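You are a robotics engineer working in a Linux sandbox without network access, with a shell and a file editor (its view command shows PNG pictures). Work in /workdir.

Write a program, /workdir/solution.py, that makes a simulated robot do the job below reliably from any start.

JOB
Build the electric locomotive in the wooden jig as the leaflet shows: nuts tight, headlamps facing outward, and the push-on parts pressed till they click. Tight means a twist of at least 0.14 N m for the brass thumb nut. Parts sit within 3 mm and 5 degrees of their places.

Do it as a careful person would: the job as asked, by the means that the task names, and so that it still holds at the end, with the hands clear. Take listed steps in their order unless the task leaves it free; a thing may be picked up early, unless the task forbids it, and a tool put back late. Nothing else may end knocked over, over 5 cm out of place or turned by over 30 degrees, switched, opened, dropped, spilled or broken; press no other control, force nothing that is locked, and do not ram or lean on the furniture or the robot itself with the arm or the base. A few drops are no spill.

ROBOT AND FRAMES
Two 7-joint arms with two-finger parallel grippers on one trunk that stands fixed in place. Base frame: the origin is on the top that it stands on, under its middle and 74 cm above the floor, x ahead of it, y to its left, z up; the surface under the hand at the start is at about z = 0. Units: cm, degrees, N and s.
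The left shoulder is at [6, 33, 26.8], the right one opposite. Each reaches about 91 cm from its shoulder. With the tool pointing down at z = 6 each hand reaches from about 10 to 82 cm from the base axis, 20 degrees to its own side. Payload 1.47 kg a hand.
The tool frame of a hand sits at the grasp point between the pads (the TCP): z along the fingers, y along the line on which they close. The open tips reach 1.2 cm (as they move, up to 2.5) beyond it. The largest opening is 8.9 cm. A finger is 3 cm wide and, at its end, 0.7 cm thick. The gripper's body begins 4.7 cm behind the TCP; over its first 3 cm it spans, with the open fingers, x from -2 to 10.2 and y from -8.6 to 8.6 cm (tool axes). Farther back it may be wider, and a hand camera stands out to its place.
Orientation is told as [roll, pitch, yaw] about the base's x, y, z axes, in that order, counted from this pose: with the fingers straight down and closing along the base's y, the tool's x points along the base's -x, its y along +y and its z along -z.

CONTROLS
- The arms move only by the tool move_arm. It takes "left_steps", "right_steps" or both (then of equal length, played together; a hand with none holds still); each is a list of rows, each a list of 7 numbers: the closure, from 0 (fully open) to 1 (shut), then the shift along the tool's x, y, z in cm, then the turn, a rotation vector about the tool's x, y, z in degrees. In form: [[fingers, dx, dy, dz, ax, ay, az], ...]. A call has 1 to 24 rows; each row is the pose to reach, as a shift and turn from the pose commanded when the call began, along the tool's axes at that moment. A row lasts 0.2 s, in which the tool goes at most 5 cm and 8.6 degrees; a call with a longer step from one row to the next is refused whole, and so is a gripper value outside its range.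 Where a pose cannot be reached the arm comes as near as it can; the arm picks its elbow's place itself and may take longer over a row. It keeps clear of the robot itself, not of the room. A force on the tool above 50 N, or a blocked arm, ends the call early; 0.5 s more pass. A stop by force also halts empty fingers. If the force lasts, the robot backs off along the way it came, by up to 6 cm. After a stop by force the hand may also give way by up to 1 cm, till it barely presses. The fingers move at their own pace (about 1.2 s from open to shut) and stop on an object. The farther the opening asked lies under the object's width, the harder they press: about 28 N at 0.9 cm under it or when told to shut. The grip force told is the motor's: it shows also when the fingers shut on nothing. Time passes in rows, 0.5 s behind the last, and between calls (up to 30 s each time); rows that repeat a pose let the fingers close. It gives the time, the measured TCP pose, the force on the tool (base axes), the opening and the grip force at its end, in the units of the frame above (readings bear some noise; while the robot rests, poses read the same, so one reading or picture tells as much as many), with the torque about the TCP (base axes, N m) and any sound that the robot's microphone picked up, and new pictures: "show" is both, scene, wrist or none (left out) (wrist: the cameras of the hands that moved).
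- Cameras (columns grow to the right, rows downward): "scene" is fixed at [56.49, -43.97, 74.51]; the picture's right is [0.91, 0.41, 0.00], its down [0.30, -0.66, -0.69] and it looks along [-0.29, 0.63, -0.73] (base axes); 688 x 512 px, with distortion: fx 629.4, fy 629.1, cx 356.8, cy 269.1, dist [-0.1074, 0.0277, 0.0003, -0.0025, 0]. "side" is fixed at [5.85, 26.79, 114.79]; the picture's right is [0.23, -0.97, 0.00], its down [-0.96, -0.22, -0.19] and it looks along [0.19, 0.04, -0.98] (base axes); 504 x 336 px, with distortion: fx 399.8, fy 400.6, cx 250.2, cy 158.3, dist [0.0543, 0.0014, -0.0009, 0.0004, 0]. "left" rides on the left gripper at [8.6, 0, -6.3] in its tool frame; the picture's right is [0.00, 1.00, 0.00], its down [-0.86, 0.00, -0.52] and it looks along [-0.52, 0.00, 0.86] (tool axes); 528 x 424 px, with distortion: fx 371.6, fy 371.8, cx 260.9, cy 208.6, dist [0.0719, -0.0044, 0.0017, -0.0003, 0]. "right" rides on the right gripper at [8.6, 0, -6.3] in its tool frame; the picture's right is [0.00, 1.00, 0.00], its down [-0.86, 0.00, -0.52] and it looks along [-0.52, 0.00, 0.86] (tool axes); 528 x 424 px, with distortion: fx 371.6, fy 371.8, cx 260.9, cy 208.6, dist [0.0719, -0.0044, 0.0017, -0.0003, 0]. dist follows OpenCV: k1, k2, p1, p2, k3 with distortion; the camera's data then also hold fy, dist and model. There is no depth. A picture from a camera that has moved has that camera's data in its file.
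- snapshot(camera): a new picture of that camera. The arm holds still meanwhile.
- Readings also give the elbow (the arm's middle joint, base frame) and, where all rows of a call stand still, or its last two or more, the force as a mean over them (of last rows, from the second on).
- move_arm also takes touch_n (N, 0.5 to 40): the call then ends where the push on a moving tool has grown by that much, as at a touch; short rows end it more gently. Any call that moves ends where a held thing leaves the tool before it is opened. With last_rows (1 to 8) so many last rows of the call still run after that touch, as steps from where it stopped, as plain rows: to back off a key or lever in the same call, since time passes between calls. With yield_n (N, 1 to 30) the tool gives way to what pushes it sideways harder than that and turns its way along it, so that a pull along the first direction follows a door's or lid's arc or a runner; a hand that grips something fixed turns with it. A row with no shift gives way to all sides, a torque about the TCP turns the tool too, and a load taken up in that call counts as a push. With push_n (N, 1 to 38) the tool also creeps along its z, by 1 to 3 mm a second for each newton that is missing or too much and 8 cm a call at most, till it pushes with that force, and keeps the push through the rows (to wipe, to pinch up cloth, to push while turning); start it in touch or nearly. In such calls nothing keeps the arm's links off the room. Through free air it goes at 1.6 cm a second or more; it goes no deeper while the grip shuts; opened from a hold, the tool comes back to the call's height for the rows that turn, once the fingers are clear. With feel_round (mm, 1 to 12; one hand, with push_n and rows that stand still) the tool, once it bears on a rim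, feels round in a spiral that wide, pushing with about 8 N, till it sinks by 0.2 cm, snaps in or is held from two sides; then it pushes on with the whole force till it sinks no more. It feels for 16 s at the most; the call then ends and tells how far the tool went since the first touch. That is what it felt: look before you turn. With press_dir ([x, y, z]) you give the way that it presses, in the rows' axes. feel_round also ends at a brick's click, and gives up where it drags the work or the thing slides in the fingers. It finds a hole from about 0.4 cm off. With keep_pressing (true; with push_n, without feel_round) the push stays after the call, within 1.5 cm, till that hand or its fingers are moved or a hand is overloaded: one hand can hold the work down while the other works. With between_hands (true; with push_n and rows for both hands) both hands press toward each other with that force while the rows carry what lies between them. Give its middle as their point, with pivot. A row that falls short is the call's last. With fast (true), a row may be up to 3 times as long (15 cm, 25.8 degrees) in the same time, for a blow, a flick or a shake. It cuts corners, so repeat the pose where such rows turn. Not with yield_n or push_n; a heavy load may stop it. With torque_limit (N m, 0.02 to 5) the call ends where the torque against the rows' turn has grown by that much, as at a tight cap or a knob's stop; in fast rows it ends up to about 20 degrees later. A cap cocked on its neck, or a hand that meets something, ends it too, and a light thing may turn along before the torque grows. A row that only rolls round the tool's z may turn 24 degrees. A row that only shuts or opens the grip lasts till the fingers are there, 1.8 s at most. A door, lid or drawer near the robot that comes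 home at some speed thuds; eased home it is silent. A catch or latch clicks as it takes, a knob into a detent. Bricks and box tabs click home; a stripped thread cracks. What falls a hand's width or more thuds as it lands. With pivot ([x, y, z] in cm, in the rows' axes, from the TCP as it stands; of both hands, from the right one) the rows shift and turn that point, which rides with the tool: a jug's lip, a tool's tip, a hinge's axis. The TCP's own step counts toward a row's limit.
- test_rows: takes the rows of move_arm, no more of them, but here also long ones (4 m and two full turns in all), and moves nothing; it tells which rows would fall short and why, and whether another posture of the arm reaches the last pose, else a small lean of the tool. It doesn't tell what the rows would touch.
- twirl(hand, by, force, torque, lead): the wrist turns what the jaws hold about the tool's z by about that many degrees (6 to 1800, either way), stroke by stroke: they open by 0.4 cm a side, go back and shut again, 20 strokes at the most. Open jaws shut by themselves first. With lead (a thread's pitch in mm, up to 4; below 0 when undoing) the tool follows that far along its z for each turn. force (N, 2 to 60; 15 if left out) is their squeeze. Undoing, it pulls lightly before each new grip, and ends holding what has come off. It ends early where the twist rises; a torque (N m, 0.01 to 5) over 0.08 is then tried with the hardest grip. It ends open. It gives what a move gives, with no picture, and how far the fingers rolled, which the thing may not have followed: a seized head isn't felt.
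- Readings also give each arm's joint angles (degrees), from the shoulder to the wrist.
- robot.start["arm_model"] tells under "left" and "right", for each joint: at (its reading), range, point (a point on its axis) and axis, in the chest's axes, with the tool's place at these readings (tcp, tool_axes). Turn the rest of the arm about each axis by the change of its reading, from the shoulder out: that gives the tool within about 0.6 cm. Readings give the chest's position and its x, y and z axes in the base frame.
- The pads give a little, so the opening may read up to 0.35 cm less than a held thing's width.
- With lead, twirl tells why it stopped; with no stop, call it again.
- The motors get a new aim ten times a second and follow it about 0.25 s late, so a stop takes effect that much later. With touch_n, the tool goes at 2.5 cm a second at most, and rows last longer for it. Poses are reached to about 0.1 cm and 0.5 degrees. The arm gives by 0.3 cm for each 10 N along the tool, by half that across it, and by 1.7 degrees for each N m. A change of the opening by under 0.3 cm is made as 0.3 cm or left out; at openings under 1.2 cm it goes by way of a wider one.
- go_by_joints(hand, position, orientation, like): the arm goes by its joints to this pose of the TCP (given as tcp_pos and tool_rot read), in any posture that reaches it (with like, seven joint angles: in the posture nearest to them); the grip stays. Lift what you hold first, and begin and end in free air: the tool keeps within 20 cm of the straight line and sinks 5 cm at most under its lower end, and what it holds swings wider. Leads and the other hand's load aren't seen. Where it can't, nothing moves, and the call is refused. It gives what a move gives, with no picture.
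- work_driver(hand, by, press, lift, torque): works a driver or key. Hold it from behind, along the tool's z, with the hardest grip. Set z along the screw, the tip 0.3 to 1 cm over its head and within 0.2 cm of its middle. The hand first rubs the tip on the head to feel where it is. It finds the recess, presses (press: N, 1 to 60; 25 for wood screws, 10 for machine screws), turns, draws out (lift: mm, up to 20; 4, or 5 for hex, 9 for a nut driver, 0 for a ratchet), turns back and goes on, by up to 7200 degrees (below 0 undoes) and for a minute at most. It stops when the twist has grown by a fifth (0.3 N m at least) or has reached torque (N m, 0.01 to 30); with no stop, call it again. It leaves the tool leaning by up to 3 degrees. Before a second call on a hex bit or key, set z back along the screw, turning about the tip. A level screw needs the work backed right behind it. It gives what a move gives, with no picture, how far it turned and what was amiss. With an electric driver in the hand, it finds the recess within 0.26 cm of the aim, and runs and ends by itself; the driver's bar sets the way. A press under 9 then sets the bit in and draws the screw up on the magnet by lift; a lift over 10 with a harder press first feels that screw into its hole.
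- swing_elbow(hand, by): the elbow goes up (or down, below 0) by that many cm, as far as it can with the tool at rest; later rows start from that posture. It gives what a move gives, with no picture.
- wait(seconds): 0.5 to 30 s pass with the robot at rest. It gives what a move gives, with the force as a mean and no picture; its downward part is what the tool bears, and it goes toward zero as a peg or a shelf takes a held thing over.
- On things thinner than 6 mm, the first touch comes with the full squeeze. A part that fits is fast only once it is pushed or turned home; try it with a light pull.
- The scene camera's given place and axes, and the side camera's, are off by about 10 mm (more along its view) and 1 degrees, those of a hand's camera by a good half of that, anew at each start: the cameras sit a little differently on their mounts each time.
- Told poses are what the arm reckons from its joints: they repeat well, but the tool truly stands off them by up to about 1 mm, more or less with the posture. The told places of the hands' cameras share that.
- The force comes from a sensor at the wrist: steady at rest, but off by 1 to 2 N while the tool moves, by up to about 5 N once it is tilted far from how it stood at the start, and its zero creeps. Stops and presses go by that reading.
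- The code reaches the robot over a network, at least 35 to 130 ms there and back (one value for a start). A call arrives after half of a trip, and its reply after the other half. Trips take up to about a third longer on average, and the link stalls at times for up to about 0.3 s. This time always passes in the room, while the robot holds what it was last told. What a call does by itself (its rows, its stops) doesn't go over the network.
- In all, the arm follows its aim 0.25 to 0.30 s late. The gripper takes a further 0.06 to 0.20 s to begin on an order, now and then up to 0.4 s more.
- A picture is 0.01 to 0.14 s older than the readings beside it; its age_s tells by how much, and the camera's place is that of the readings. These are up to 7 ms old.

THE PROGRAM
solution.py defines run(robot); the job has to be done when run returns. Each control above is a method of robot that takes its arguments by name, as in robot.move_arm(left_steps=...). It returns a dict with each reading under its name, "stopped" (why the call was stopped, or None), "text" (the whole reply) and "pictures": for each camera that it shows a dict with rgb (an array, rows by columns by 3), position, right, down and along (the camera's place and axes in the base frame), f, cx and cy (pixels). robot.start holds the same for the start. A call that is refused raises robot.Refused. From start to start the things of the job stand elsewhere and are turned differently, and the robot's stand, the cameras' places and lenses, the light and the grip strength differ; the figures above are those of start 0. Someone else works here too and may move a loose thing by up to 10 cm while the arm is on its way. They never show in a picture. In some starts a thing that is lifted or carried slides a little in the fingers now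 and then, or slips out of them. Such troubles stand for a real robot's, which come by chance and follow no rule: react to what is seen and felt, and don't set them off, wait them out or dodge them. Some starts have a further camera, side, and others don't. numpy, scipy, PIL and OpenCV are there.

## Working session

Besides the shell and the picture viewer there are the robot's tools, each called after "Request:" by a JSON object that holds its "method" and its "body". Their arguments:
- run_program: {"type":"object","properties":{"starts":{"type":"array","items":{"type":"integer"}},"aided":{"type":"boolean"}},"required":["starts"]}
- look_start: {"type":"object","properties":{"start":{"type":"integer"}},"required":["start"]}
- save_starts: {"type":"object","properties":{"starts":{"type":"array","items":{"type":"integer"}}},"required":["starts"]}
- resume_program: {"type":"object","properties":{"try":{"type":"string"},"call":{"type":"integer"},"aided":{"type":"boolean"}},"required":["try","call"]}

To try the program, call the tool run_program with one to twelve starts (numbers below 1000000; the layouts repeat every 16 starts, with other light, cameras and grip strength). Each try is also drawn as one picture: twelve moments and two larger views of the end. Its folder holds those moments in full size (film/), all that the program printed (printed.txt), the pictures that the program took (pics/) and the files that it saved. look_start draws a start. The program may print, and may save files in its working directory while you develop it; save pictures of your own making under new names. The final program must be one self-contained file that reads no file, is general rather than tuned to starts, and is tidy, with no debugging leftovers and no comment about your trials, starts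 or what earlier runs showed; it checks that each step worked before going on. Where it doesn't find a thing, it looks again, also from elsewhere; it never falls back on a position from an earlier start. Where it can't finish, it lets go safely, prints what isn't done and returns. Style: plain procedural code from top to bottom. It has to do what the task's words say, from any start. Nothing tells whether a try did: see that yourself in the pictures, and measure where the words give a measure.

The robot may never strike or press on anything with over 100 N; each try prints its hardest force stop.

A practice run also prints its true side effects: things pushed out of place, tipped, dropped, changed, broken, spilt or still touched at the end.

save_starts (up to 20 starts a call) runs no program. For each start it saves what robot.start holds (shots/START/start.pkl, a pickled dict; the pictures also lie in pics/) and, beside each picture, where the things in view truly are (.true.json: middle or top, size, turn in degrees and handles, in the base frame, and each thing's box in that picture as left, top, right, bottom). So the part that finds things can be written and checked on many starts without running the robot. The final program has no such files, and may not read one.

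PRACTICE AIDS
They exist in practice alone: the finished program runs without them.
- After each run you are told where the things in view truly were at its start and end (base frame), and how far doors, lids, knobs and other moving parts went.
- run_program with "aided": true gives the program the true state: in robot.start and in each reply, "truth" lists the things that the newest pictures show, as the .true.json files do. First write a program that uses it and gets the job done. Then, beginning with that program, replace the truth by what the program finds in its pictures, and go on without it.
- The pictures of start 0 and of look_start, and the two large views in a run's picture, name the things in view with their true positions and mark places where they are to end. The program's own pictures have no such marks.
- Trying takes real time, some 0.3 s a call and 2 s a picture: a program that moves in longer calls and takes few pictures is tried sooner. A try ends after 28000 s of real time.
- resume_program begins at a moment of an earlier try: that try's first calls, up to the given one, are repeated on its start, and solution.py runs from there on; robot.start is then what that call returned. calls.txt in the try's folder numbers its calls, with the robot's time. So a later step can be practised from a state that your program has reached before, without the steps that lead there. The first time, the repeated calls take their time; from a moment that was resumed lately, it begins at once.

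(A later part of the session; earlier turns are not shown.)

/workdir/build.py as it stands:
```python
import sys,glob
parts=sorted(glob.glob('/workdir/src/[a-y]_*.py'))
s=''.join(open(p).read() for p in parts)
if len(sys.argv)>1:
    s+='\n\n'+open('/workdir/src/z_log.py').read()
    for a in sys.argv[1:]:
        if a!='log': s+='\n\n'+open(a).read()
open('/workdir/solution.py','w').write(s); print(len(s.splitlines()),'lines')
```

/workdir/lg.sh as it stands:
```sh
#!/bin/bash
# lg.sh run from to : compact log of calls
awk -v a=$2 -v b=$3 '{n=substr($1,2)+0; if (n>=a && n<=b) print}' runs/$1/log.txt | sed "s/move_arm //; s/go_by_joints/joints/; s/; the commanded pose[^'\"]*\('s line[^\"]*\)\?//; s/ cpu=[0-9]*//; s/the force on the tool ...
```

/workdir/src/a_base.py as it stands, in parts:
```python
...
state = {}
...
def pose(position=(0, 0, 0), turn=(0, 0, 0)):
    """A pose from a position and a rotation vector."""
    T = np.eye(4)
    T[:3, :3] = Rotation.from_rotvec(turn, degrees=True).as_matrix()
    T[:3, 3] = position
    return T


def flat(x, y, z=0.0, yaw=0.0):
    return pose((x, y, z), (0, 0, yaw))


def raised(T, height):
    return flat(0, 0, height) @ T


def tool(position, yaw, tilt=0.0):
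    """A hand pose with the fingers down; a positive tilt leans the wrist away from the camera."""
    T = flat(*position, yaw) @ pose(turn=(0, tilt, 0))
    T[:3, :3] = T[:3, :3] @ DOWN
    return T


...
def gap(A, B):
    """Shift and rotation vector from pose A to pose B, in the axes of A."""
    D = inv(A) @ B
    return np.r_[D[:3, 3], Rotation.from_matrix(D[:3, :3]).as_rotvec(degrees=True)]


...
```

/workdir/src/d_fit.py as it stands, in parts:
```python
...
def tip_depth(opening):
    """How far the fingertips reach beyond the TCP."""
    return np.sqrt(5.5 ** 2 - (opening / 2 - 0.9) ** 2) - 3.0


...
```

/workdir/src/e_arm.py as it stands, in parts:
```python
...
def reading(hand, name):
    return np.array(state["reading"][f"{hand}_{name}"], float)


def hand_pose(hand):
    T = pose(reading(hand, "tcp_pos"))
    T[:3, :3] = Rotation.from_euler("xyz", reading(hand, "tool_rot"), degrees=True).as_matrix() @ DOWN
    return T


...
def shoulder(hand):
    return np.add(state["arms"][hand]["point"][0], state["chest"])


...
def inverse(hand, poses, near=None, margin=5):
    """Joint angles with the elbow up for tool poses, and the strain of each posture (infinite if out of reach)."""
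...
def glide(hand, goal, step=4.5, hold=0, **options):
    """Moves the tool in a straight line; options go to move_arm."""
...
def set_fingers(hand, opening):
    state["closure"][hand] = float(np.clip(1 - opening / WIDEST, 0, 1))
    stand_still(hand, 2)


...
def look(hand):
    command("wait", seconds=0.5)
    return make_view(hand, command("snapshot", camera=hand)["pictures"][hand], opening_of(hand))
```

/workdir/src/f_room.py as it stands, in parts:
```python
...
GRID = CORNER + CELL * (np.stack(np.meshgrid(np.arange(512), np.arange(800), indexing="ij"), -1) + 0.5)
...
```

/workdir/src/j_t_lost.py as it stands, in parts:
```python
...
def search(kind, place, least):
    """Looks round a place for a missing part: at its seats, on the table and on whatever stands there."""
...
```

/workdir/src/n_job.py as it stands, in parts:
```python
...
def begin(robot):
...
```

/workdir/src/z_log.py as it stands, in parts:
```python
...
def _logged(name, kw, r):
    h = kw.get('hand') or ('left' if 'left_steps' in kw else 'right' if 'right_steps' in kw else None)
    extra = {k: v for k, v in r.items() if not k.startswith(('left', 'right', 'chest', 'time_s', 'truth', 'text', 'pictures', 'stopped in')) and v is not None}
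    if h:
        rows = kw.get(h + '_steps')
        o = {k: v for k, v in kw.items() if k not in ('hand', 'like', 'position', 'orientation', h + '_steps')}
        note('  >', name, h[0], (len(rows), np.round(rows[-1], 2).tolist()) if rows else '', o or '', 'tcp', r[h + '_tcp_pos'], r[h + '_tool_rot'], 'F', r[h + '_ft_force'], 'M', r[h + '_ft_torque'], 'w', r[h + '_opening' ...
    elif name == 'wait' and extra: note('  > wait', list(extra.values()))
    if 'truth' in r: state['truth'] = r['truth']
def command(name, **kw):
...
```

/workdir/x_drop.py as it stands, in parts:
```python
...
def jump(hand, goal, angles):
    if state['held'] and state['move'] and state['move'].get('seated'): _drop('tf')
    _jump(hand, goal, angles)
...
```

View /workdir/v/a.png

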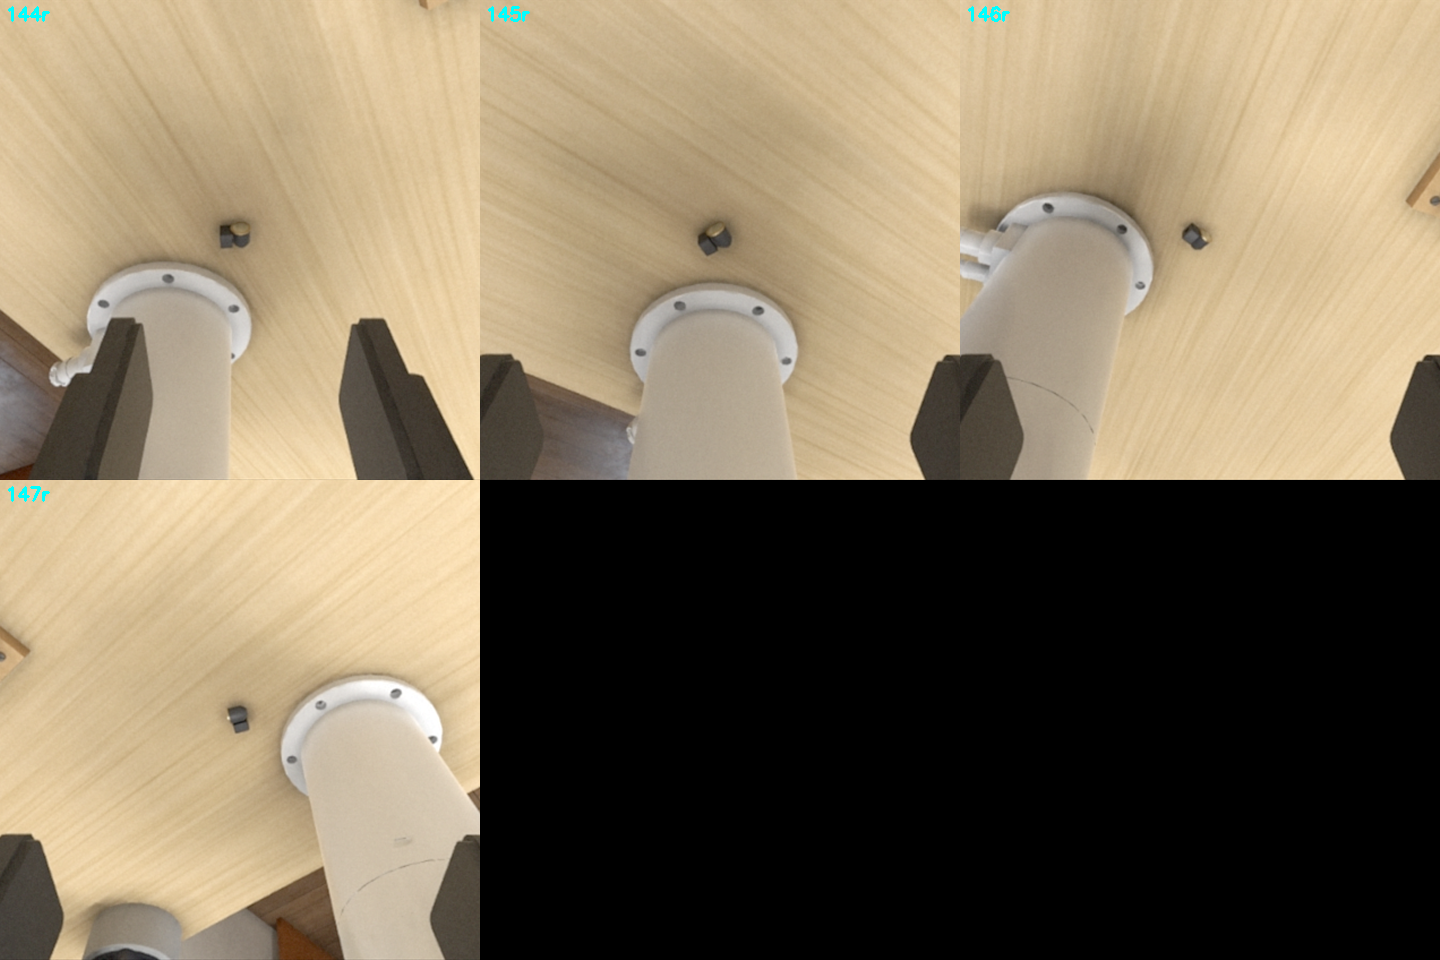

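```bash
cd /workdir; Q=1 W=250 ./lg.sh 019_start20 771 850 | grep -v "view "
```

```text
[771 t=1507] sight_assembly all 0.66 [-0.06 0.04 -0. -0. 0. 0.28]
[771 t=1507] sight_assembly bonnet 0.93 [-0.01 0.01 -0. 0. 0. 0.01]
[771 t=1507] SITS_WELL lamp 0.73 [-0.01 0.01 0.03 0.24 -0. -0.25]
[771 t=1507] PLAN lamp right 22.4 False [ 13.51 -26.95 0.65] [45.14 -1.12 0.65] w 1.5 tilt -40 up 0
[772 t=1513] > joints r tcp [20.65,-30.69,18.16] [0.1,-4.9,152.7] F [-0.5,0.2,-0.3]  w 5.97 0.2 q [2,-71,2,170,4,85,30] 
[773 t=1515] > r (2,[0.44,0,0,0,0,0,0]) tcp [20.67,-30.69,18.17] [0.1,-4.9,153.1] F [-0.3,0.2,-0.1]  w 4.96 0.1 q [2,-71,2,170,4,85,29] 
[775 t=1516] relocate lamp True 0.73 [ 0.04 0. 0.14 -0. 3.63 0. ]
[776 t=1517] > r (2,[0.67,0,0,0,0,0,0]) tcp [20.67,-30.69,18.16] [0.1,-4.9,153.1] F [-0.2,0.4,-0.4]  w 2.84 0.1 q [2,-71,2,170,4,85,29] 
[777 t=1517] TROUBLE joints was refused: it found no way there; nothing moved
[778 t=1518] > r (1,[0.67,-0.19,-0.3,1.61,-0.85,-5.04,-1.27]) tcp [20.55,-30.29,16.6] [0.6,-9.7,154.1] F [-0.3,0.1,0]  w 2.84 0.1 q [3,-64,1,170,5,82,28] 
[779 t=1519] > r (1,[0.67,-0.27,-0.24,1.76,-0.78,-5.34,-1.2]) tcp [20.14,-29.81,14.89] [1.2,-15.4,155.3] F [-0.1,0.2,0]  w 2.84 0.1 q [3,-56,0,170,6,80,26] 
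[780 t=1520] > r (1,[0.67,-0.19,-0.14,1.75,-0.21,-4.73,-0.68]) tcp [19.58,-29.44,13.24] [1.2,-20.3,156.1] F [-0.3,0.5,0]  w 2.84 0 q [4,-50,-2,170,7,78,24] 
[781 t=1521] > r (1,[0.67,-0.18,-0.11,1.82,-0,-4.89,-0.34]) tcp [18.82,-29.07,11.58] [1.1,-25,156.2] F [-0.2,0.4,-0.4]  w 2.84 0.1 q [4,-43,-3,171,8,76,22] 
[782 t=1521] > r (1,[0.67,-0.18,-0.07,1.86,0.08,-5.19,-0.45]) tcp [18.01,-28.62,10] [1.2,-30.1,156.6] F [-0.4,0,0]  w 2.84 0 q [5,-36,-4,171,9,73,20] 
[783 t=1522] > r (1,[0.67,-0.23,0.09,1.98,0.71,-5.04,-0.15]) tcp [16.88,-28.25,8.41] [-0.1,-35.3,156.5] F [-0.5,0.1,0.1]  w 2.84 0.1 q [5,-29,-7,171,11,71,17] 
[784 t=1523] > r (1,[0.67,-0.23,0.18,1.99,-0.15,-4.7,-0.06]) tcp [16.46,-28.19,7.97] [0.2,-36.8,156.6] F [-0.6,0.1,-0.2]  w 2.84 0.1 q [5,-27,-7,171,11,71,16] 
[784 t=1523] TROUBLE the right arm stopped on its way: None
[785 t=1524] > r (2,[0.68,0,0,0,0,0,0]) tcp [16.42,-28.19,7.95] [0.2,-36.8,156.6] F [-0.5,0,-0.3]  w 2.84 0.1 q [5,-27,-7,171,11,71,16] 
[786 t=1526] > r (4,[0.68,-2.4,0.01,-3.2,0,-0,-0]) tcp [16.47,-28.17,11.95] [0.2,-36.7,156.5] F [-0.2,0.2,-0.1]  w 2.84 0.1 q [-15,-36,14,168,18,84,9] 
[787 t=1528] > r (2,[0,0,0,0,0,0,0]) tcp [16.45,-28.16,11.94] [0.2,-36.8,156.6] F [0.6,0.8,-0.3]  w 8.87 0 q [-15,-36,14,168,18,84,9] 
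[788 t=1530] > joints r tcp [15.69,-22.95,32.28] [0.1,15.3,-116.6] F [-0.3,0,-0.1]  w 8.87 0.1 q [33,-84,0,154,7,98,-28] 
[791 t=1534] > joints r tcp [16.43,-29.79,32.38] [0,29.8,-46.7] F [-0.4,0,-0.1]  w 8.87 0 q [-17,-55,-2,143,14,118,-147] 
[794 t=1537] > r (1,[0,1.81,-0.01,-3.16,0,0,-0]) tcp [16.4,-29.86,36.03] [0,29.7,-46.7] F [-0.1,0,-0.2]  w 8.87 0.1 q [-16,-53,-2,136,15,122,-145] 
[795 t=1540] > joints r tcp [16.2,-29.65,34.6] [-7.2,-4.2,-116.8] F [-0.3,-0.2,0.2]  w 8.87 0 q [14,-65,0,140,2,113,-48] 
[796 t=1542] > joints r tcp [18.24,-27.55,35.96] [0.1,15,173.4] F [-0.5,0.1,0.3]  w 8.87 0.1 q [44,-78,1,145,-11,103,48] 
[797 t=1543] > r (2,[0,-1,-0,3.54,0,-0,0]) tcp [18.17,-27.51,32.27] [0.1,15,173.5] F [-0.4,-0.1,0]  w 8.87 0 q [44,-83,1,152,-10,100,48] 
[799 t=1544] MAP gone [] new [] missing [] clutter 236
[799 t=1544] PLAN lamp right 23 False [ 13.65 -26.99 0.65] [ 38.95 -29.67 0.65] w 2 tilt -40 up 0
[800 t=1548] > joints r tcp [17.44,-20.94,18.13] [0,-5.1,-113.3] F [-0.5,0.8,0]  w 8.87 0.1 q [50,-64,-1,168,-3,80,-16] 
[801 t=1550] > r (2,[0.44,0,0,0,0,0,0]) tcp [17.43,-20.95,18.14] [0,-5.1,-113.3] F [-0.3,0,0]  w 5 0.1 q [50,-64,-1,168,-3,80,-16] 
[803 t=1551] relocate lamp True 0.63 [ 0.12 -0. -0.07 0. -1.33 0. ]
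[804 t=1553] > r (2,[0.62,0,0,0,0,0,0]) tcp [17.43,-20.95,18.14] [0,-5.1,-113.3] F [-0.1,-0.5,0.1]  w 3.4 0 q [50,-64,-1,168,-3,80,-16] 
[805 t=1553] TROUBLE joints was refused: it found no way there; nothing moved
[806 t=1554] > r (1,[0.62,-0.28,0.15,1.8,0.51,-5.39,0.68]) tcp [17.4,-21.44,16.34] [-0.5,-10.4,-114] F [-0.9,-0.2,-0.4]  w 3.4 0.1 q [50,-57,-1,168,-3,79,-16] 
[807 t=1555] > r (1,[0.62,-0.26,0.07,1.85,0.16,-5.49,0.44]) tcp [17.16,-22.03,14.61] [-0.4,-16.1,-114.6] F [-0.3,0,0.1]  w 3.4 0.1 q [50,-50,1,168,-4,77,-14] 
[808 t=1556] > r (1,[0.62,-0.21,0.08,1.97,0.22,-5.19,0.14]) tcp [16.91,-22.71,12.76] [-0.6,-21.2,-114.4] F [-0.4,0.1,-0.1]  w 3.4 0 q [49,-43,2,168,-4,75,-14] 
[809 t=1556] > r (1,[0.62,-0.32,0.01,2,0.08,-5.46,0.47]) tcp [16.51,-23.6,11.04] [-0.5,-26.5,-115.3] F [-0.4,-0.1,0.5]  w 3.4 0.1 q [49,-36,2,168,-5,74,-12] 
[810 t=1557] > r (1,[0.62,-0.35,-0.05,2.11,-0.36,-5.52,-0.31]) tcp [15.89,-24.74,9.23] [-0.3,-32.3,-114.7] F [-0.5,-0.1,0.2]  w 3.4 0 q [48,-28,4,168,-6,72,-11] 
[811 t=1558] > r (1,[0.62,-0.32,-0.09,2.03,-0.11,-5.05,0.12]) tcp [15.17,-25.92,7.74] [-0.4,-37,-114.7] F [-0.3,-0.1,0.2]  w 3.4 0 q [48,-22,4,168,-6,71,-9] 
[812 t=1558] > r (1,[0.62,-0.11,0,1.12,-0.37,-3,0.04]) tcp [15.13,-26.26,7.39] [-0.1,-38.5,-114.9] F [-0.2,0.1,0.3]  w 3.4 0.1 q [48,-20,5,167,-7,70,-9] 
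[813 t=1560] > r (15,[0.62,2.45,-0.1,3.77,-0.2,-1.5,-0.12]) {'touch_n': 3} tcp [15.11,-26.27,7.27] [-0.1,-38.5,-114.9] F [-0.1,0.2,0.3]  w 3.4 0 q [48,-20,5,168,-7,70,-9] 
[814 t=1561] > r (2,[1,0,0,0,0,0,0]) tcp [15.11,-26.27,7.27] [-0.1,-38.5,-114.9] F [-0.4,0.2,0.1]  w 0 22.5 q [48,-20,5,168,-7,70,-9] 
[816 t=1562] took lamp 0.76 [ 0.08 -0.05 0. ] [ 0. -0. 0.69] w 0
[816 t=1562] TROUBLE the fingers did not get the lamp as they should
[817 t=1564] > r (2,[0.93,0,0,0,0,0,0]) tcp [15.11,-26.27,7.27] [-0.1,-38.5,-114.9] F [-0.3,0,0.3]  w 0.59 0 q [48,-20,5,168,-7,70,-9] 
[818 t=1565] > r (5,[0.93,-2.49,-0.01,-3.13,-0,-0,0]) tcp [15.04,-26.22,11.19] [-0.1,-38.4,-114.9] F [-0.3,0,-0.1]  w 0.59 0.1 q [48,-28,5,165,-6,80,-10] 
[819 t=1567] > r (2,[0,0,0,0,0,0,0]) tcp [15.05,-26.22,11.19] [-0.1,-38.5,-114.9] F [-0.1,0,0]  w 8.87 0.1 q [48,-28,5,165,-6,80,-10] 
[820 t=1569] > joints r tcp [13.75,-22.22,32.29] [0.3,15.1,-90.8] F [-0.3,0,-0.2]  w 8.87 0 q [31,-82,-1,152,12,101,-55] 
[823 t=1573] > joints r tcp [17.47,-28.23,26.39] [0.3,29.8,-20.9] F [-0.6,0,0]  w 8.87 0.1 q [8,-50,-6,150,9,107,-154] 
[826 t=1579] > joints r tcp [17.98,-25.34,32.29] [-0.1,15,-161.1] F [-0.4,0.2,-0.1]  w 8.87 0.1 q [43,-84,0,154,-6,97,23] 
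[828 t=1580] MAP gone [] new [] missing [] clutter 256
[828 t=1580] PLAN lamp right 25.2 False [ 13.64 -26.85 0.65] [ 39.4 -31.03 0.65] w 1.5 tilt -40 up -0
[829 t=1584] > joints r tcp [21,-30.26,18.19] [0.1,-5,155.2] F [-0.2,0,0.3]  w 8.87 0 q [4,-70,2,170,4,84,29] 
[830 t=1586] > r (2,[0.44,0,0,0,0,0,0]) tcp [20.97,-30.26,18.16] [0.1,-5,155.2] F [-0.4,0.2,-0.2]  w 5 0.1 q [4,-70,2,170,4,84,29] 
[832 t=1587] relocate lamp True 0.7 [-0.08 0. 0.07 -0. 1.04 0. ]
[833 t=1588] > r (2,[0.67,0,0,0,0,0,0]) tcp [20.97,-30.26,18.16] [0.1,-5,155.2] F [0,0.1,0]  w 2.87 0.1 q [4,-70,2,170,4,84,29] 
[834 t=1588] TROUBLE joints was refused: it found no way there; nothing moved
[835 t=1589] > r (1,[0.67,-0.23,-0.28,1.75,-0.71,-5.32,-1]) tcp [20.75,-29.89,16.44] [0.4,-10.5,156] F [-0.5,0,-0.1]  w 2.87 0 q [4,-62,0,170,5,82,27] 
[836 t=1590] > r (1,[0.67,-0.25,-0.18,1.84,-0.77,-5.16,-0.77]) tcp [20.23,-29.47,14.68] [1.1,-15.5,156.7] F [-0.7,0.4,-0.1]  w 2.87 0.1 q [5,-56,0,170,6,80,26] 
[837 t=1591] > r (1,[0.67,-0.17,-0.09,1.88,-0.07,-5.48,-0.41]) tcp [19.65,-29.19,12.88] [1.3,-21.1,157.2] F [-0.3,0.3,0]  w 2.87 0.1 q [5,-48,-2,170,7,77,24] 
[838 t=1592] > r (1,[0.67,-0.26,-0.06,1.92,0.41,-5.16,-0.01]) tcp [18.79,-28.81,11.18] [0.7,-26.1,157] F [-0.8,-0.1,-0.4]  w 2.87 0 q [5,-41,-4,171,8,75,22] 
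[839 t=1592] > r (1,[0.67,-0.24,0.06,1.98,0.06,-5.37,-0.04]) tcp [17.78,-28.52,9.48] [0.8,-31.5,157.3] F [-0.3,0.2,-0.8]  w 2.87 0.1 q [6,-34,-5,171,9,72,19] 
[840 t=1593] > r (1,[0.67,-0.31,0.08,2.02,0.9,-5.12,0.5]) tcp [16.49,-28.03,7.92] [0.1,-36.4,156.4] F [-0.5,0,0]  w 2.87 0.1 q [6,-27,-7,171,11,70,17] 
[841 t=1594] > r (1,[0.67,-0.12,0.2,1.34,0.16,-3.6,0.07]) tcp [16.39,-28.07,7.76] [-0.1,-37.3,156.4] F [-0.3,0,-0.3]  w 2.87 0.2 q [6,-26,-8,171,11,70,16] 
[841 t=1594] TROUBLE the right arm stopped on its way: None
[842 t=1595] > r (2,[0.68,0,0,0,0,0,0]) tcp [16.38,-28.07,7.76] [0,-37.3,156.4] F [-0.4,0.1,-0.1]  w 2.87 0 q [6,-26,-8,171,11,70,16] 
[843 t=1596] > r (4,[0.68,-2.42,0,-3.18,0,-0,0]) tcp [16.33,-28.01,11.79] [0,-37.2,156.4] F [-0.2,0,-0.2]  w 2.87 0.1 q [3,-35,-6,168,11,81,18] 
[844 t=1598] > r (2,[0,0,0,0,0,0,0]) tcp [16.38,-28,11.79] [-0.1,-37.2,156.5] F [1.3,1.1,-0.4]  w 8.84 0 q [3,-34,-6,168,11,81,18] 
[845 t=1600] > joints r tcp [17.29,-24.12,32.28] [0.1,15.2,-141.5] F [-1,0.1,-0.1]  w 8.84 0.1 q [37,-85,0,154,0,96,-1] 
[848 t=1604] > joints r tcp [12.3,-22.54,32.29] [0.1,14.9,-71.5] F [-0.3,0.2,-0.2]  w 8.84 0 q [30,-80,-2,151,14,106,-75] 
```

```bash
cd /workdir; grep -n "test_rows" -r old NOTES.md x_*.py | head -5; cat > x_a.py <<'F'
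def tested(hand, poses):
    rows = [[state["closure"][hand], *gap(hand_pose(hand), T).tolist()] for T in poses]
    try: r = state['robot'].test_rows(**{hand + '_steps': rows})
    except state['robot'].Refused as e: return 'REF ' + str(e)
    return r
def run(robot):
    begin(robot); state['foreign']=np.zeros(GRID.shape[:2],bool)
    f=open('probe.txt','w')
    for hand in ('right',):
        set_fingers(hand, 3.0)
        for yaw in range(0,360,30):
            for tilt in (-40,-20,0,20,40,60):
                T=tool((13.65,-27,0.5),yaw,tilt)@flat(0,0,-tip_depth(3.0))
                r=tested(hand,[raised(T,12),raised(T,4),T])
                if yaw==0 and tilt==0: print({k:v for k,v in r.items() if k!='text'})
                print(hand,yaw,tilt,r if isinstance(r,str) else r['text'].replace('\n',' '),file=f,flush=True)
F
python build.py x_a.py
```

```text
2687 lines
```

Request:
{"method": "run_program", "body": {"starts": [36]}}

```text
start 36: the program ran to its end; ended at 5 s after 73 calls; force stops 0; side effects: none; picture: runs/027_start36/film.png
truly, at the start (base frame, cm): cast chassis block middle [45.0, 4.0, 2.8], turned -93.0 degrees; red driving wheelset middle [18.8, 3.5, 1.4], turned -98.0 degrees; red driving wheelset middle [32.6, 17.1, 1.4], turned -70.0 degrees; twin-worm motor middle [21.8, 16.1, 1.0], turned 142.0 degrees; black footplate middle [40.8, -22.2, 1.1], turned -89.0 degrees; round ballast disc middle [30.5, 23.9, 0.7], turned 97.0 degrees; round ballast disc middle [13.8, 14.7, 0.7], turned 69.0 degrees; locomotive cab middle [24.6, -7.0, 2.6], turned 80.0 degrees; red bonnet middle [50.2, -46.6, 2.0], turned -110.0 degrees; red bonnet middle [35.8, -39.6, 2.0], turned -152.0 degrees; hook coupling middle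 [62.0, 21.6, 0.8], turned 61.0 degrees; hook coupling middle [35.4, 35.5, 0.8], turned 109.0 degrees; brass thumb nut middle [18.8, 26.3, 0.6], turned -41.0 degrees; brass thumb nut middle [39.3, 14.5, 0.6], turned 153.0 degrees; green decoder board middle [24.4, 2.6, 0.9], turned 169.0 degrees; small loudspeaker middle [48.0, 30.1, 0.7], turned 22.0 degrees
truly, at the end (base frame, cm): cast chassis block middle [45.0, 4.0, 2.8], turned -93.0 degrees; red driving wheelset middle [18.8, 3.5, 1.4], turned -98.0 degrees; red driving wheelset middle [32.6, 17.1, 1.4], turned -70.0 degrees; twin-worm motor middle [21.8, 16.1, 1.0], turned 142.0 degrees; black footplate middle [40.8, -22.2, 1.1], turned -89.0 degrees; round ballast disc middle [30.5, 23.9, 0.7], turned 97.0 degrees; round ballast disc middle [13.8, 14.7, 0.7], turned 69.0 degrees; locomotive cab middle [24.6, -7.0, 2.6], turned 80.0 degrees; red bonnet middle [50.2, -46.6, 2.0], turned -110.0 degrees; red bonnet middle [35.8, -39.6, 2.0], turned -152.0 degrees; hook coupling middle [62.0, 21.6, 0.8], turned 61.0 degrees; hook coupling middle [35.4, 35.5, 0.8], turned 109.0 degrees; brass thumb nut middle [18.8, 26.3, 0.6], turned -41.0 degrees; brass thumb nut middle [39.3, 14.5, 0.6], turned 153.0 degrees; green decoder board middle [24.4, 2.6, 0.9], turned 169.0 degrees; small loudspeaker middle [48.0, 30.1, 0.7], turned 22.0 degrees
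{'stopped': None, 'right hand would fall short': "row 1, 2, 3 (row 1: the arm would meet the robot's body; short by 13.3 cm and 0.0 degrees; no clear posture reaches the last pose from here)", 'pictures': {}}
```

```bash
cd /workdir; sed "s/right hand would fall short: //; s/the arm would meet the robot's body/BODY/; s/no clear posture reaches the last pose from here/NOPOST/; s/ degrees//g" runs/027_start36/probe.txt | cut -c1-230
```

```text
right 0 -40 row 1, 2, 3 (row 1: BODY; short by 17.6 cm and 21.0; NOPOST)
right 0 -20 row 1, 2, 3 (row 1: BODY; short by 15.9 cm and 10.0; NOPOST)
right 0 0 row 1, 2, 3 (row 1: BODY; short by 13.3 cm and 0.0; NOPOST)
right 0 20 row 1, 2, 3 (row 1: BODY; short by 7.6 cm and 5.0; NOPOST)
right 0 40 row 1, 2, 3 (row 1: BODY; short by 3.1 cm and 4.0; another posture of the arm reaches the last pose)
right 0 60 row 1, 2, 3 (row 1: BODY; short by 2.0 cm and 4.0; another posture of the arm reaches the last pose)
right 30 -40 row 1, 2, 3 (row 1: BODY; short by 14.7 cm and 22.0; NOPOST)
right 30 -20 row 1, 2, 3 (row 1: BODY; short by 14.2 cm and 16.0; NOPOST)
right 30 0 row 1, 2, 3 (row 1: BODY; short by 12.1 cm and 12.0; NOPOST)
right 30 20 row 1, 2, 3 (row 1: BODY; short by 6.6 cm and 8.0; NOPOST; it does with the tool turned by [-28.0, 8.0, 7.0] about the base axes)
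right 30 40 every row is in reach
right 30 60 row 2, 3 (row 2: BODY; short by 7.9 cm and 0.0; another posture of the arm reaches the last pose)
right 60 -40 row 1, 2, 3 (row 1: BODY; short by 10.5 cm and 24.0; NOPOST)
right 60 -20 row 1, 2, 3 (row 1: BODY; short by 8.9 cm and 18.0; NOPOST)
right 60 0 row 1, 2, 3 (row 1: BODY; short by 8.6 cm and 17.0; NOPOST)
right 60 20 row 1, 2, 3 (row 1: BODY; short by 4.9 cm and 10.0; NOPOST; it does with the tool turned by [-28.0, -7.0, 7.0] about the base axes)
right 60 40 every row is in reach
right 60 60 row 2 (row 2: BODY; short by 5.8 cm and 0.0; another posture of the arm reaches the last pose)
right 90 -40 row 1, 2, 3 (row 1: BODY; short by 6.4 cm and 20.0; NOPOST)
right 90 -20 row 1, 2, 3 (row 1: BODY; short by 6.3 cm and 19.0; NOPOST)
right 90 0 row 1, 2, 3 (row 1: BODY; short by 3.8 cm and 11.0; NOPOST)
right 90 20 row 1, 2, 3 (row 1: BODY; short by 2.4 cm and 7.0; NOPOST)
right 90 40 row 2, 3 (row 2: BODY; short by 4.1 cm and 0.0; another posture of the arm reaches the last pose)
right 90 60 row 2, 3 (row 2: BODY; short by 3.6 cm and 0.0; another posture of the arm reaches the last pose)
right 120 -40 row 1, 2, 3 (row 1: BODY; short by 4.2 cm and 17.0; NOPOST)
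right 120 -20 row 1, 2, 3 (row 1: BODY; short by 4.7 cm and 18.0; NOPOST)
right 120 0 row 1, 2, 3 (row 1: BODY; short by 4.8 cm and 18.0; NOPOST)
right 120 20 row 1, 2, 3 (row 1: BODY; short by 4.4 cm and 17.0; NOPOST)
right 120 40 row 1, 2, 3 (row 1: BODY; short by 2.1 cm and 8.0; NOPOST)
right 120 60 row 2, 3 (row 2: BODY; short by 5.7 cm and 0.0; another posture of the arm reaches the last pose)
right 150 -40 row 2, 3 (row 2: BODY; short by 5.1 cm and 0.0; NOPOST)
right 150 -20 row 1, 2, 3 (row 1: BODY; short by 2.3 cm and 11.0; NOPOST)
right 150 0 row 1, 2, 3 (row 1: BODY; short by 4.9 cm and 24.0; NOPOST)
right 150 20 row 1, 2, 3 (row 1: BODY; short by 6.7 cm and 31.0; NOPOST)
right 150 40 row 1, 2, 3 (row 1: BODY; short by 7.9 cm and 37.0; NOPOST)
right 150 60 row 1, 2, 3 (row 1: BODY; short by 8.5 cm and 39.0; NOPOST)
right 180 -40 row 2, 3 (row 2: BODY; short by 4.1 cm and 0.0; another posture of the arm reaches the last pose)
right 180 -20 row 2, 3 (row 2: BODY; short by 4.5 cm and 0.0; NOPOST)
right 180 0 row 1, 2, 3 (row 1: BODY; short by 3.0 cm and 18.0; NOPOST)
right 180 20 row 1, 2, 3 (row 1: BODY; short by 7.1 cm and 40.0; NOPOST)
right 180 40 row 1, 2, 3 (row 1: BODY; short by 11.1 cm and 60.0; NOPOST)
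right 180 60 row 1, 2, 3 (row 1: BODY; short by 12.3 cm and 66.0; NOPOST)
right 210 -40 row 1, 2, 3 (row 1: joint 2, 7 at its end (1 is at the shoulder); short by 18.5 cm and 92.0; another posture of the arm reaches the last pose)
right 210 -20 row 1, 2, 3 (row 1: joint 2, 7 at its end (1 is at the shoulder); short by 17.6 cm and 87.0; another posture of the arm reaches the last pose)
right 210 0 row 1, 2, 3 (row 1: joint 2, 7 at its end (1 is at the shoulder); short by 16.3 cm and 78.0; NOPOST; it does with the tool turned by [8.0, 29.0, 0.0] about the base axes)
right 210 20 row 1, 2, 3 (row 1: BODY; short by 16.2 cm and 77.0; NOPOST)
right 210 40 row 1, 2, 3 (row 1: BODY; short by 16.3 cm and 76.0; NOPOST)
right 210 60 row 1, 2, 3 (row 1: BODY; short by 16.6 cm and 78.0; NOPOST)
right 240 -40 row 1, 2, 3 (row 1: BODY; short by 20.7 cm and 82.0; another posture of the arm reaches the last pose)
right 240 -20 row 1, 2, 3 (row 1: BODY; short by 18.0 cm and 70.0; another posture of the arm reaches the last pose)
right 240 0 row 1, 2, 3 (row 1: BODY; short by 14.3 cm and 55.0; NOPOST; it does with the tool turned by [-29.0, -8.0, 0.0] about the base axes)
right 240 20 row 1, 2, 3 (row 1: BODY; short by 14.2 cm and 54.0; NOPOST)
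right 240 40 row 1, 2, 3 (row 1: BODY; short by 14.2 cm and 56.0; NOPOST)
right 240 60 row 1, 2, 3 (row 1: BODY; short by 14.3 cm and 57.0; NOPOST)
right 270 -40 row 1, 2, 3 (row 1: BODY; short by 22.0 cm and 67.0; another posture of the arm reaches the last pose)
right 270 -20 row 1, 2, 3 (row 1: BODY; short by 18.2 cm and 53.0; NOPOST)
right 270 0 row 1, 2, 3 (row 1: BODY; short by 13.3 cm and 38.0; NOPOST)
right 270 20 row 1, 2, 3 (row 1: BODY; short by 12.3 cm and 36.0; NOPOST)
right 270 40 row 1, 2, 3 (row 1: BODY; short by 12.1 cm and 37.0; NOPOST)
right 270 60 row 1, 2, 3 (row 1: BODY; short by 12.0 cm and 40.0; NOPOST)
right 300 -40 row 1, 2, 3 (row 1: BODY; short by 18.7 cm and 41.0; NOPOST)
right 300 -20 row 1, 2, 3 (row 1: BODY; short by 16.9 cm and 34.0; NOPOST)
right 300 0 row 1, 2, 3 (row 1: BODY; short by 14.8 cm and 29.0; NOPOST)
right 300 20 row 1, 2, 3 (row 1: BODY; short by 13.3 cm and 28.0; NOPOST)
right 300 40 row 1, 2, 3 (row 1: BODY; short by 11.3 cm and 27.0; NOPOST)
right 300 60 row 1, 2, 3 (row 1: BODY; short by 9.2 cm and 25.0; NOPOST)
right 330 -40 row 1, 2, 3 (row 1: BODY; short by 18.6 cm and 28.0; NOPOST)
right 330 -20 row 1, 2, 3 (row 1: BODY; short by 17.0 cm and 19.0; NOPOST)
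right 330 0 row 1, 2, 3 (row 1: BODY; short by 14.4 cm and 14.0; NOPOST)
right 330 20 row 1, 2, 3 (row 1: BODY; short by 12.0 cm and 14.0; NOPOST)
right 330 40 row 1, 2, 3 (row 1: BODY; short by 7.4 cm and 12.0; NOPOST)
right 330 60 row 1, 2, 3 (row 1: BODY; short by 5.0 cm and 11.0; another posture of the arm reaches the last pose)
```

```bash
cd /workdir; cat > x_a.py <<'F'
def tested(hand, poses):
    rows = [[state["closure"][hand], *gap(hand_pose(hand), T).tolist()] for T in poses]
    try: r = state['robot'].test_rows(**{hand + '_steps': rows})
    except state['robot'].Refused as e: return 'REF ' + str(e)
    return r['text'].replace("right hand would fall short: ","").replace("the arm would meet the robot's body","BODY").replace("no clear posture reaches the last pose from here","NOPOST").replace("another posture of the arm reaches the last pose","OTHER").replace(" degrees","")
def run(robot):
    begin(robot); state['foreign']=np.zeros(GRID.shape[:2],bool)
    f=open('probe.txt','w'); hand='right'
    def P(*a): print(*a,file=f,flush=True)
    def where(): P('  at',hand_pose(hand)[:3,3],reading(hand,'tool_rot'),reading(hand,'joint angles').round(),reading(hand,'elbow'))
    set_fingers(hand, 3.0)
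    def at(yaw,tilt,z=0.5): return tool((13.65,-27,z),yaw,tilt)@flat(0,0,-tip_depth(3.0))
    T=at(-115,-40,14); q=inverse(hand,T)[0][0]
    jump(hand,T,q); where()
    for yaw in (-170,-142,-115,-90):
        for tilt in (-50,-40,-30,-20):
            P(yaw,tilt,tested(hand,[at(yaw,tilt,14),at(yaw,tilt,8),at(yaw,tilt,0.5)]))
    glide(hand,at(-115,-40,2.5),1.0); where()
    H=hand_pose(hand)
    for d in ((1,0,0),(-1,0,0),(0,1,0),(0,-1,0),(0,0,-1),(0.8,0.6,-1),(1.6,1.2,-1),(0.4,0.3,-1)):
        P(d,tested(hand,[pose(np.array(d)*4)@H]))
    for by in (-5,-5,-5):
        try: command('swing_elbow',hand=hand,by=by)
        except Trouble as e: P(e)
        where(); P(by,tested(hand,[at(-115,-40,0.5)]))
    glide(hand,at(-115,-40,2.5),1.0); where()
    snap=command('snapshot',camera='scene')
F
python build.py x_a.py
```

```text
2698 lines
```

Request:
{"method": "run_program", "body": {"starts": [36]}}

```text
start 36: the program ran to its end; ended at 15 s after 35 calls; force stops 0; side effects: none; picture: runs/028_start36/film.png
truly, at the start (base frame, cm): cast chassis block middle [45.0, 4.0, 2.8], turned -93.0 degrees; red driving wheelset middle [18.8, 3.5, 1.4], turned -98.0 degrees; red driving wheelset middle [32.6, 17.1, 1.4], turned -70.0 degrees; twin-worm motor middle [21.8, 16.1, 1.0], turned 142.0 degrees; black footplate middle [40.8, -22.2, 1.1], turned -89.0 degrees; round ballast disc middle [30.5, 23.9, 0.7], turned 97.0 degrees; round ballast disc middle [13.8, 14.7, 0.7], turned 69.0 degrees; locomotive cab middle [24.6, -7.0, 2.6], turned 80.0 degrees; red bonnet middle [50.2, -46.6, 2.0], turned -110.0 degrees; red bonnet middle [35.8, -39.6, 2.0], turned -152.0 degrees; hook coupling middle [62.0, 21.6, 0.8], turned 61.0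 degrees; hook coupling middle [35.4, 35.5, 0.8], turned 109.0 degrees; brass thumb nut middle [18.8, 26.3, 0.6], turned -41.0 degrees; brass thumb nut middle [39.3, 14.5, 0.6], turned 153.0 degrees; green decoder board middle [24.4, 2.6, 0.9], turned 169.0 degrees; small loudspeaker middle [48.0, 30.1, 0.7], turned 22.0 degrees
truly, at the end (base frame, cm): cast chassis block middle [45.0, 4.0, 2.8], turned -93.0 degrees; red driving wheelset middle [18.8, 3.5, 1.4], turned -98.0 degrees; red driving wheelset middle [32.6, 17.1, 1.4], turned -70.0 degrees; twin-worm motor middle [21.8, 16.1, 1.0], turned 142.0 degrees; black footplate middle [40.8, -22.2, 1.1], turned -89.0 degrees; round ballast disc middle [30.5, 23.9, 0.7], turned 97.0 degrees; locomotive cab middle [24.6, -7.0, 2.6], turned 80.0 degrees; red bonnet middle [50.2, -46.6, 2.0], turned -110.0 degrees; red bonnet middle [35.8, -39.6, 2.0], turned -152.0 degrees; hook coupling middle [62.0, 21.6, 0.8], turned 61.0 degrees; hook coupling middle [35.4, 35.5, 0.8], turned 109.0 degrees; brass thumb nut middle [39.3, 14.5, 0.6], turned 153.0 degrees; green decoder board middle [24.4, 2.6, 0.9], turned 169.0 degrees; small loudspeaker middle [48.0, 30.1, 0.7], turned 22.0 degrees; grey cab roof middle [62.6, -39.1, 1.4], turned -167.0 degrees; roof pantograph middle [29.3, -23.5, 1.3], turned -133.0 degrees
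```

```bash
cd /workdir; cat runs/028_start36/probe.txt | cut -c1-200; cat runs/028_start36/printed.txt; ls runs/028_start36/pics
```

```text
  at [ 14.27 -25.6   15.9 ] [  -0.1  -39.9 -114.8] [ 54. -33.   2. 160.  -6.  92.  -8.] [ -0.8  -42.08  54.29]
-170 -50 row 3 (row 3: BODY; short by 7.6 cm and 0.0; OTHER)
-170 -40 row 2, 3 (row 2: BODY; short by 0.4 cm and 0.0; OTHER)
-170 -30 row 2, 3 (row 2: BODY; short by 0.6 cm and 0.0; OTHER)
-170 -20 row 2, 3 (row 2: BODY; short by 0.9 cm and 0.0; OTHER)
-142 -50 every row is in reach
-142 -40 every row is in reach
-142 -30 every row is in reach
-142 -20 every row is in reach
-115 -50 every row is in reach
-115 -40 every row is in reach
-115 -30 row 2, 3 (row 2: BODY; short by 0.4 cm and 0.0; OTHER)
-115 -20 row 2, 3 (row 2: BODY; short by 0.6 cm and 0.0; OTHER)
-90 -50 row 2, 3 (row 2: BODY; short by 0.4 cm and 0.0; OTHER)
-90 -40 row 2, 3 (row 2: BODY; short by 0.6 cm and 0.0; OTHER)
-90 -30 row 2, 3 (row 2: BODY; short by 0.8 cm and 0.0; OTHER)
-90 -20 row 2, 3 (row 2: BODY; short by 1.0 cm and 0.0; NOPOST)
  at [ 14.38 -25.56   4.35] [  -0.1  -40.  -115. ] [ 52. -10.   2. 167.  -7.  63.  -5.] [  5.91 -32.8   56.59]
(1, 0, 0) every row is in reach
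(-1, 0, 0) row 1 (row 1: BODY; short by 3.9 cm and 0.0; NOPOST)
(0, 1, 0) every row is in reach
(0, -1, 0) row 1 (row 1: BODY; short by 4.0 cm and 0.0; NOPOST)
(0, 0, -1) every row is in reach
(0.8, 0.6, -1) every row is in reach
(1.6, 1.2, -1) every row is in reach
(0.4, 0.3, -1) every row is in reach
  at [ 14.4  -25.48   4.37] [  -0.1  -40.  -114.9] [-13. -33.  79. 166.  25.  68. -33.] [ -7.31 -24.49  52.01]
-5 every row is in reach
  at [ 14.4  -25.49   4.37] [  -0.1  -39.9 -114.9] [-16. -41.  84. 165.  32.  72. -40.] [-10.62 -22.82  49.3 ]
-5 every row is in reach
  at [ 14.4  -25.49   4.37] [  -0.1  -39.9 -114.9] [-16. -41.  84. 165.  32.  72. -40.] [-10.62 -22.82  49.3 ]
-5 every row is in reach
  at [ 14.38 -25.6    4.36] [  -0.1  -39.9 -114.9] [-16. -41.  84. 165.  32.  72. -40.] [-10.62 -22.82  49.3 ]
000_left.json
000_left.png
000_right.json
000_right.png
000_scene.json
000_scene.png
000_side.json
000_side.png
037_scene.json
037_scene.png
```

```bash
cd /workdir; cat > x_a.py <<'F'
import re as _re
def run(robot):
    begin(robot); state['foreign']=np.zeros(GRID.shape[:2],bool)
    f=open('probe.txt','w'); hand='right'
    def P(*a): print(*a,file=f,flush=True)
    def at(r,off,tilt,z,w,b=38):
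        p=shoulder(hand)[:2]+r*np.array([np.cos(np.radians(b)),np.sin(np.radians(b))])
        return tool((*p,z),b+off+180,tilt)@flat(0,0,-tip_depth(w))
    T=at(17,0,-30,12,3); jump(hand,T,inverse(hand,T)[0][0])
    rs=np.r_[19,17,15,14,13.5,np.arange(13,8.4,-0.25)]
    for w,z in ((3.4,0.5),(2.0,0.5),(6.0,0.5),(8.8,0.5),(3.4,4.5),(3.4,8)):
        set_fingers(hand,w)
        for tilt in (-40,-20,0) if (w,z)!=(3.4,0.5) else (-40,-30,-20,-10,0):
            out=[]
            for off in (-90,-60,-30,0,15,30,45,60,90):
                rows=[[state["closure"][hand], *gap(hand_pose(hand), at(r,off,tilt,z,w)).tolist()] for r in rs]
                try: t=robot.test_rows(right_steps=rows)['text']
                except robot.Refused as e: t='REF'
                m=_re.search(r'\(row (\d+): (\w+ \w+ \w+ \w+)',t)
                out.append('ok' if 'every' in t else t[:20] if not m else f"{rs[int(m[1])-1]:.2f}"+('' if 'meet' in m[2] else '*'))
            P(w,z,tilt,*out)
F
python build.py x_a.py
```

```text
2692 lines
```

Request:
{"method": "run_program", "body": {"starts": [36]}}

```text
start 36: the program ran to its end; ended at 22 s after 187 calls; force stops 0; side effects: none; picture: runs/029_start36/film.png
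truly, at the start (base frame, cm): cast chassis block middle [45.0, 4.0, 2.8], turned -93.0 degrees; red driving wheelset middle [18.8, 3.5, 1.4], turned -98.0 degrees; red driving wheelset middle [32.6, 17.1, 1.4], turned -70.0 degrees; twin-worm motor middle [21.8, 16.1, 1.0], turned 142.0 degrees; black footplate middle [40.8, -22.2, 1.1], turned -89.0 degrees; round ballast disc middle [30.5, 23.9, 0.7], turned 97.0 degrees; round ballast disc middle [13.8, 14.7, 0.7], turned 69.0 degrees; locomotive cab middle [24.6, -7.0, 2.6], turned 80.0 degrees; red bonnet middle [50.2, -46.6, 2.0], turned -110.0 degrees; red bonnet middle [35.8, -39.6, 2.0], turned -152.0 degrees; hook coupling middle [62.0, 21.6, 0.8], turned 61.0 degrees; hook coupling middle [35.4, 35.5, 0.8], turned 109.0 degrees; brass thumb nut middle [18.8, 26.3, 0.6], turned -41.0 degrees; brass thumb nut middle [39.3, 14.5, 0.6], turned 153.0 degrees; green decoder board middle [24.4, 2.6, 0.9], turned 169.0 degrees; small loudspeaker middle [48.0, 30.1, 0.7], turned 22.0 degrees
truly, at the end (base frame, cm): cast chassis block middle [45.0, 4.0, 2.8], turned -93.0 degrees; red driving wheelset middle [18.8, 3.5, 1.4], turned -98.0 degrees; red driving wheelset middle [32.6, 17.1, 1.4], turned -70.0 degrees; twin-worm motor middle [21.8, 16.1, 1.0], turned 142.0 degrees; black footplate middle [40.8, -22.2, 1.1], turned -89.0 degrees; round ballast disc middle [30.5, 23.9, 0.7], turned 97.0 degrees; round ballast disc middle [13.8, 14.7, 0.7], turned 69.0 degrees; locomotive cab middle [24.6, -7.0, 2.6], turned 80.0 degrees; red bonnet middle [50.2, -46.6, 2.0], turned -110.0 degrees; red bonnet middle [35.8, -39.6, 2.0], turned -152.0 degrees; hook coupling middle [62.0, 21.6, 0.8], turned 61.0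 degrees; hook coupling middle [35.4, 35.5, 0.8], turned 109.0 degrees; brass thumb nut middle [18.8, 26.3, 0.6], turned -41.0 degrees; brass thumb nut middle [39.3, 14.5, 0.6], turned 153.0 degrees; small loudspeaker middle [48.0, 30.1, 0.7], turned 22.0 degrees; grey cab roof middle [62.6, -39.1, 1.4], turned -167.0 degrees
```

```bash
cd /workdir; cat runs/029_start36/probe.txt | cut -c1-200; cat runs/029_start36/printed.txt
```

```text
3.4 0.5 -40 13.50 9.50 ok ok ok ok ok 9.00 12.25
3.4 0.5 -30 15.00 10.00 8.75 ok ok ok 8.75 9.50 13.00
3.4 0.5 -20 15.00 11.25 9.25 ok ok 8.75 9.50 10.00 14.00*
3.4 0.5 -10 17.00 14.00* 13.00 12.25* 12.25* 13.00 13.50 14.00* 15.00*
3.4 0.5 0 17.00* 17.00* 17.00* 17.00* 17.00* 17.00* 17.00* 17.00* 17.00*
2.0 0.5 -40 13.00 9.00 ok ok ok ok ok 8.50 11.75
2.0 0.5 -20 15.00 11.00 9.00 ok ok 8.50 9.00 10.00 14.00*
2.0 0.5 0 17.00* 17.00* 17.00* 17.00* 17.00* 17.00* 17.00* 17.00* 17.00*
6.0 0.5 -40 14.00 10.50 8.75 ok ok ok 8.75 9.75 13.00
6.0 0.5 -20 15.00 11.50 9.75 ok ok 8.75 9.75 10.75 15.00
6.0 0.5 0 17.00* 17.00* 17.00* 17.00* 17.00* 17.00* 17.00* 17.00* 17.00*
8.8 0.5 -40 15.00 11.50 8.75 ok ok ok 9.00 10.50 14.00
8.8 0.5 -20 15.00 12.50 9.75 8.50 8.75 8.75 10.25 11.75 15.00
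8.8 0.5 0 17.00* 17.00* 17.00* 17.00* 17.00* 17.00* 17.00* 17.00* 17.00*
3.4 4.5 -40 12.50 10.25 9.75 8.75 8.75 9.50 10.00 10.25 11.00
3.4 4.5 -20 13.00 10.50 10.00 9.25 9.00 9.75 10.25 10.50 12.50
3.4 4.5 0 right hand would fal right hand would fal right hand would fal right hand would fal right hand would fal right hand would fal right hand would fal right hand would fal right hand would fal
3.4 8 -40 12.25 10.25 9.75 8.75 8.75 9.25 9.75 10.00 11.00
3.4 8 -20 13.50 10.50 10.00 9.00 9.00 9.75 10.25 10.50 12.50
3.4 8 0 right hand would fal right hand would fal right hand would fal right hand would fal right hand would fal right hand would fal right hand would fal right hand would fal right hand would fal
```

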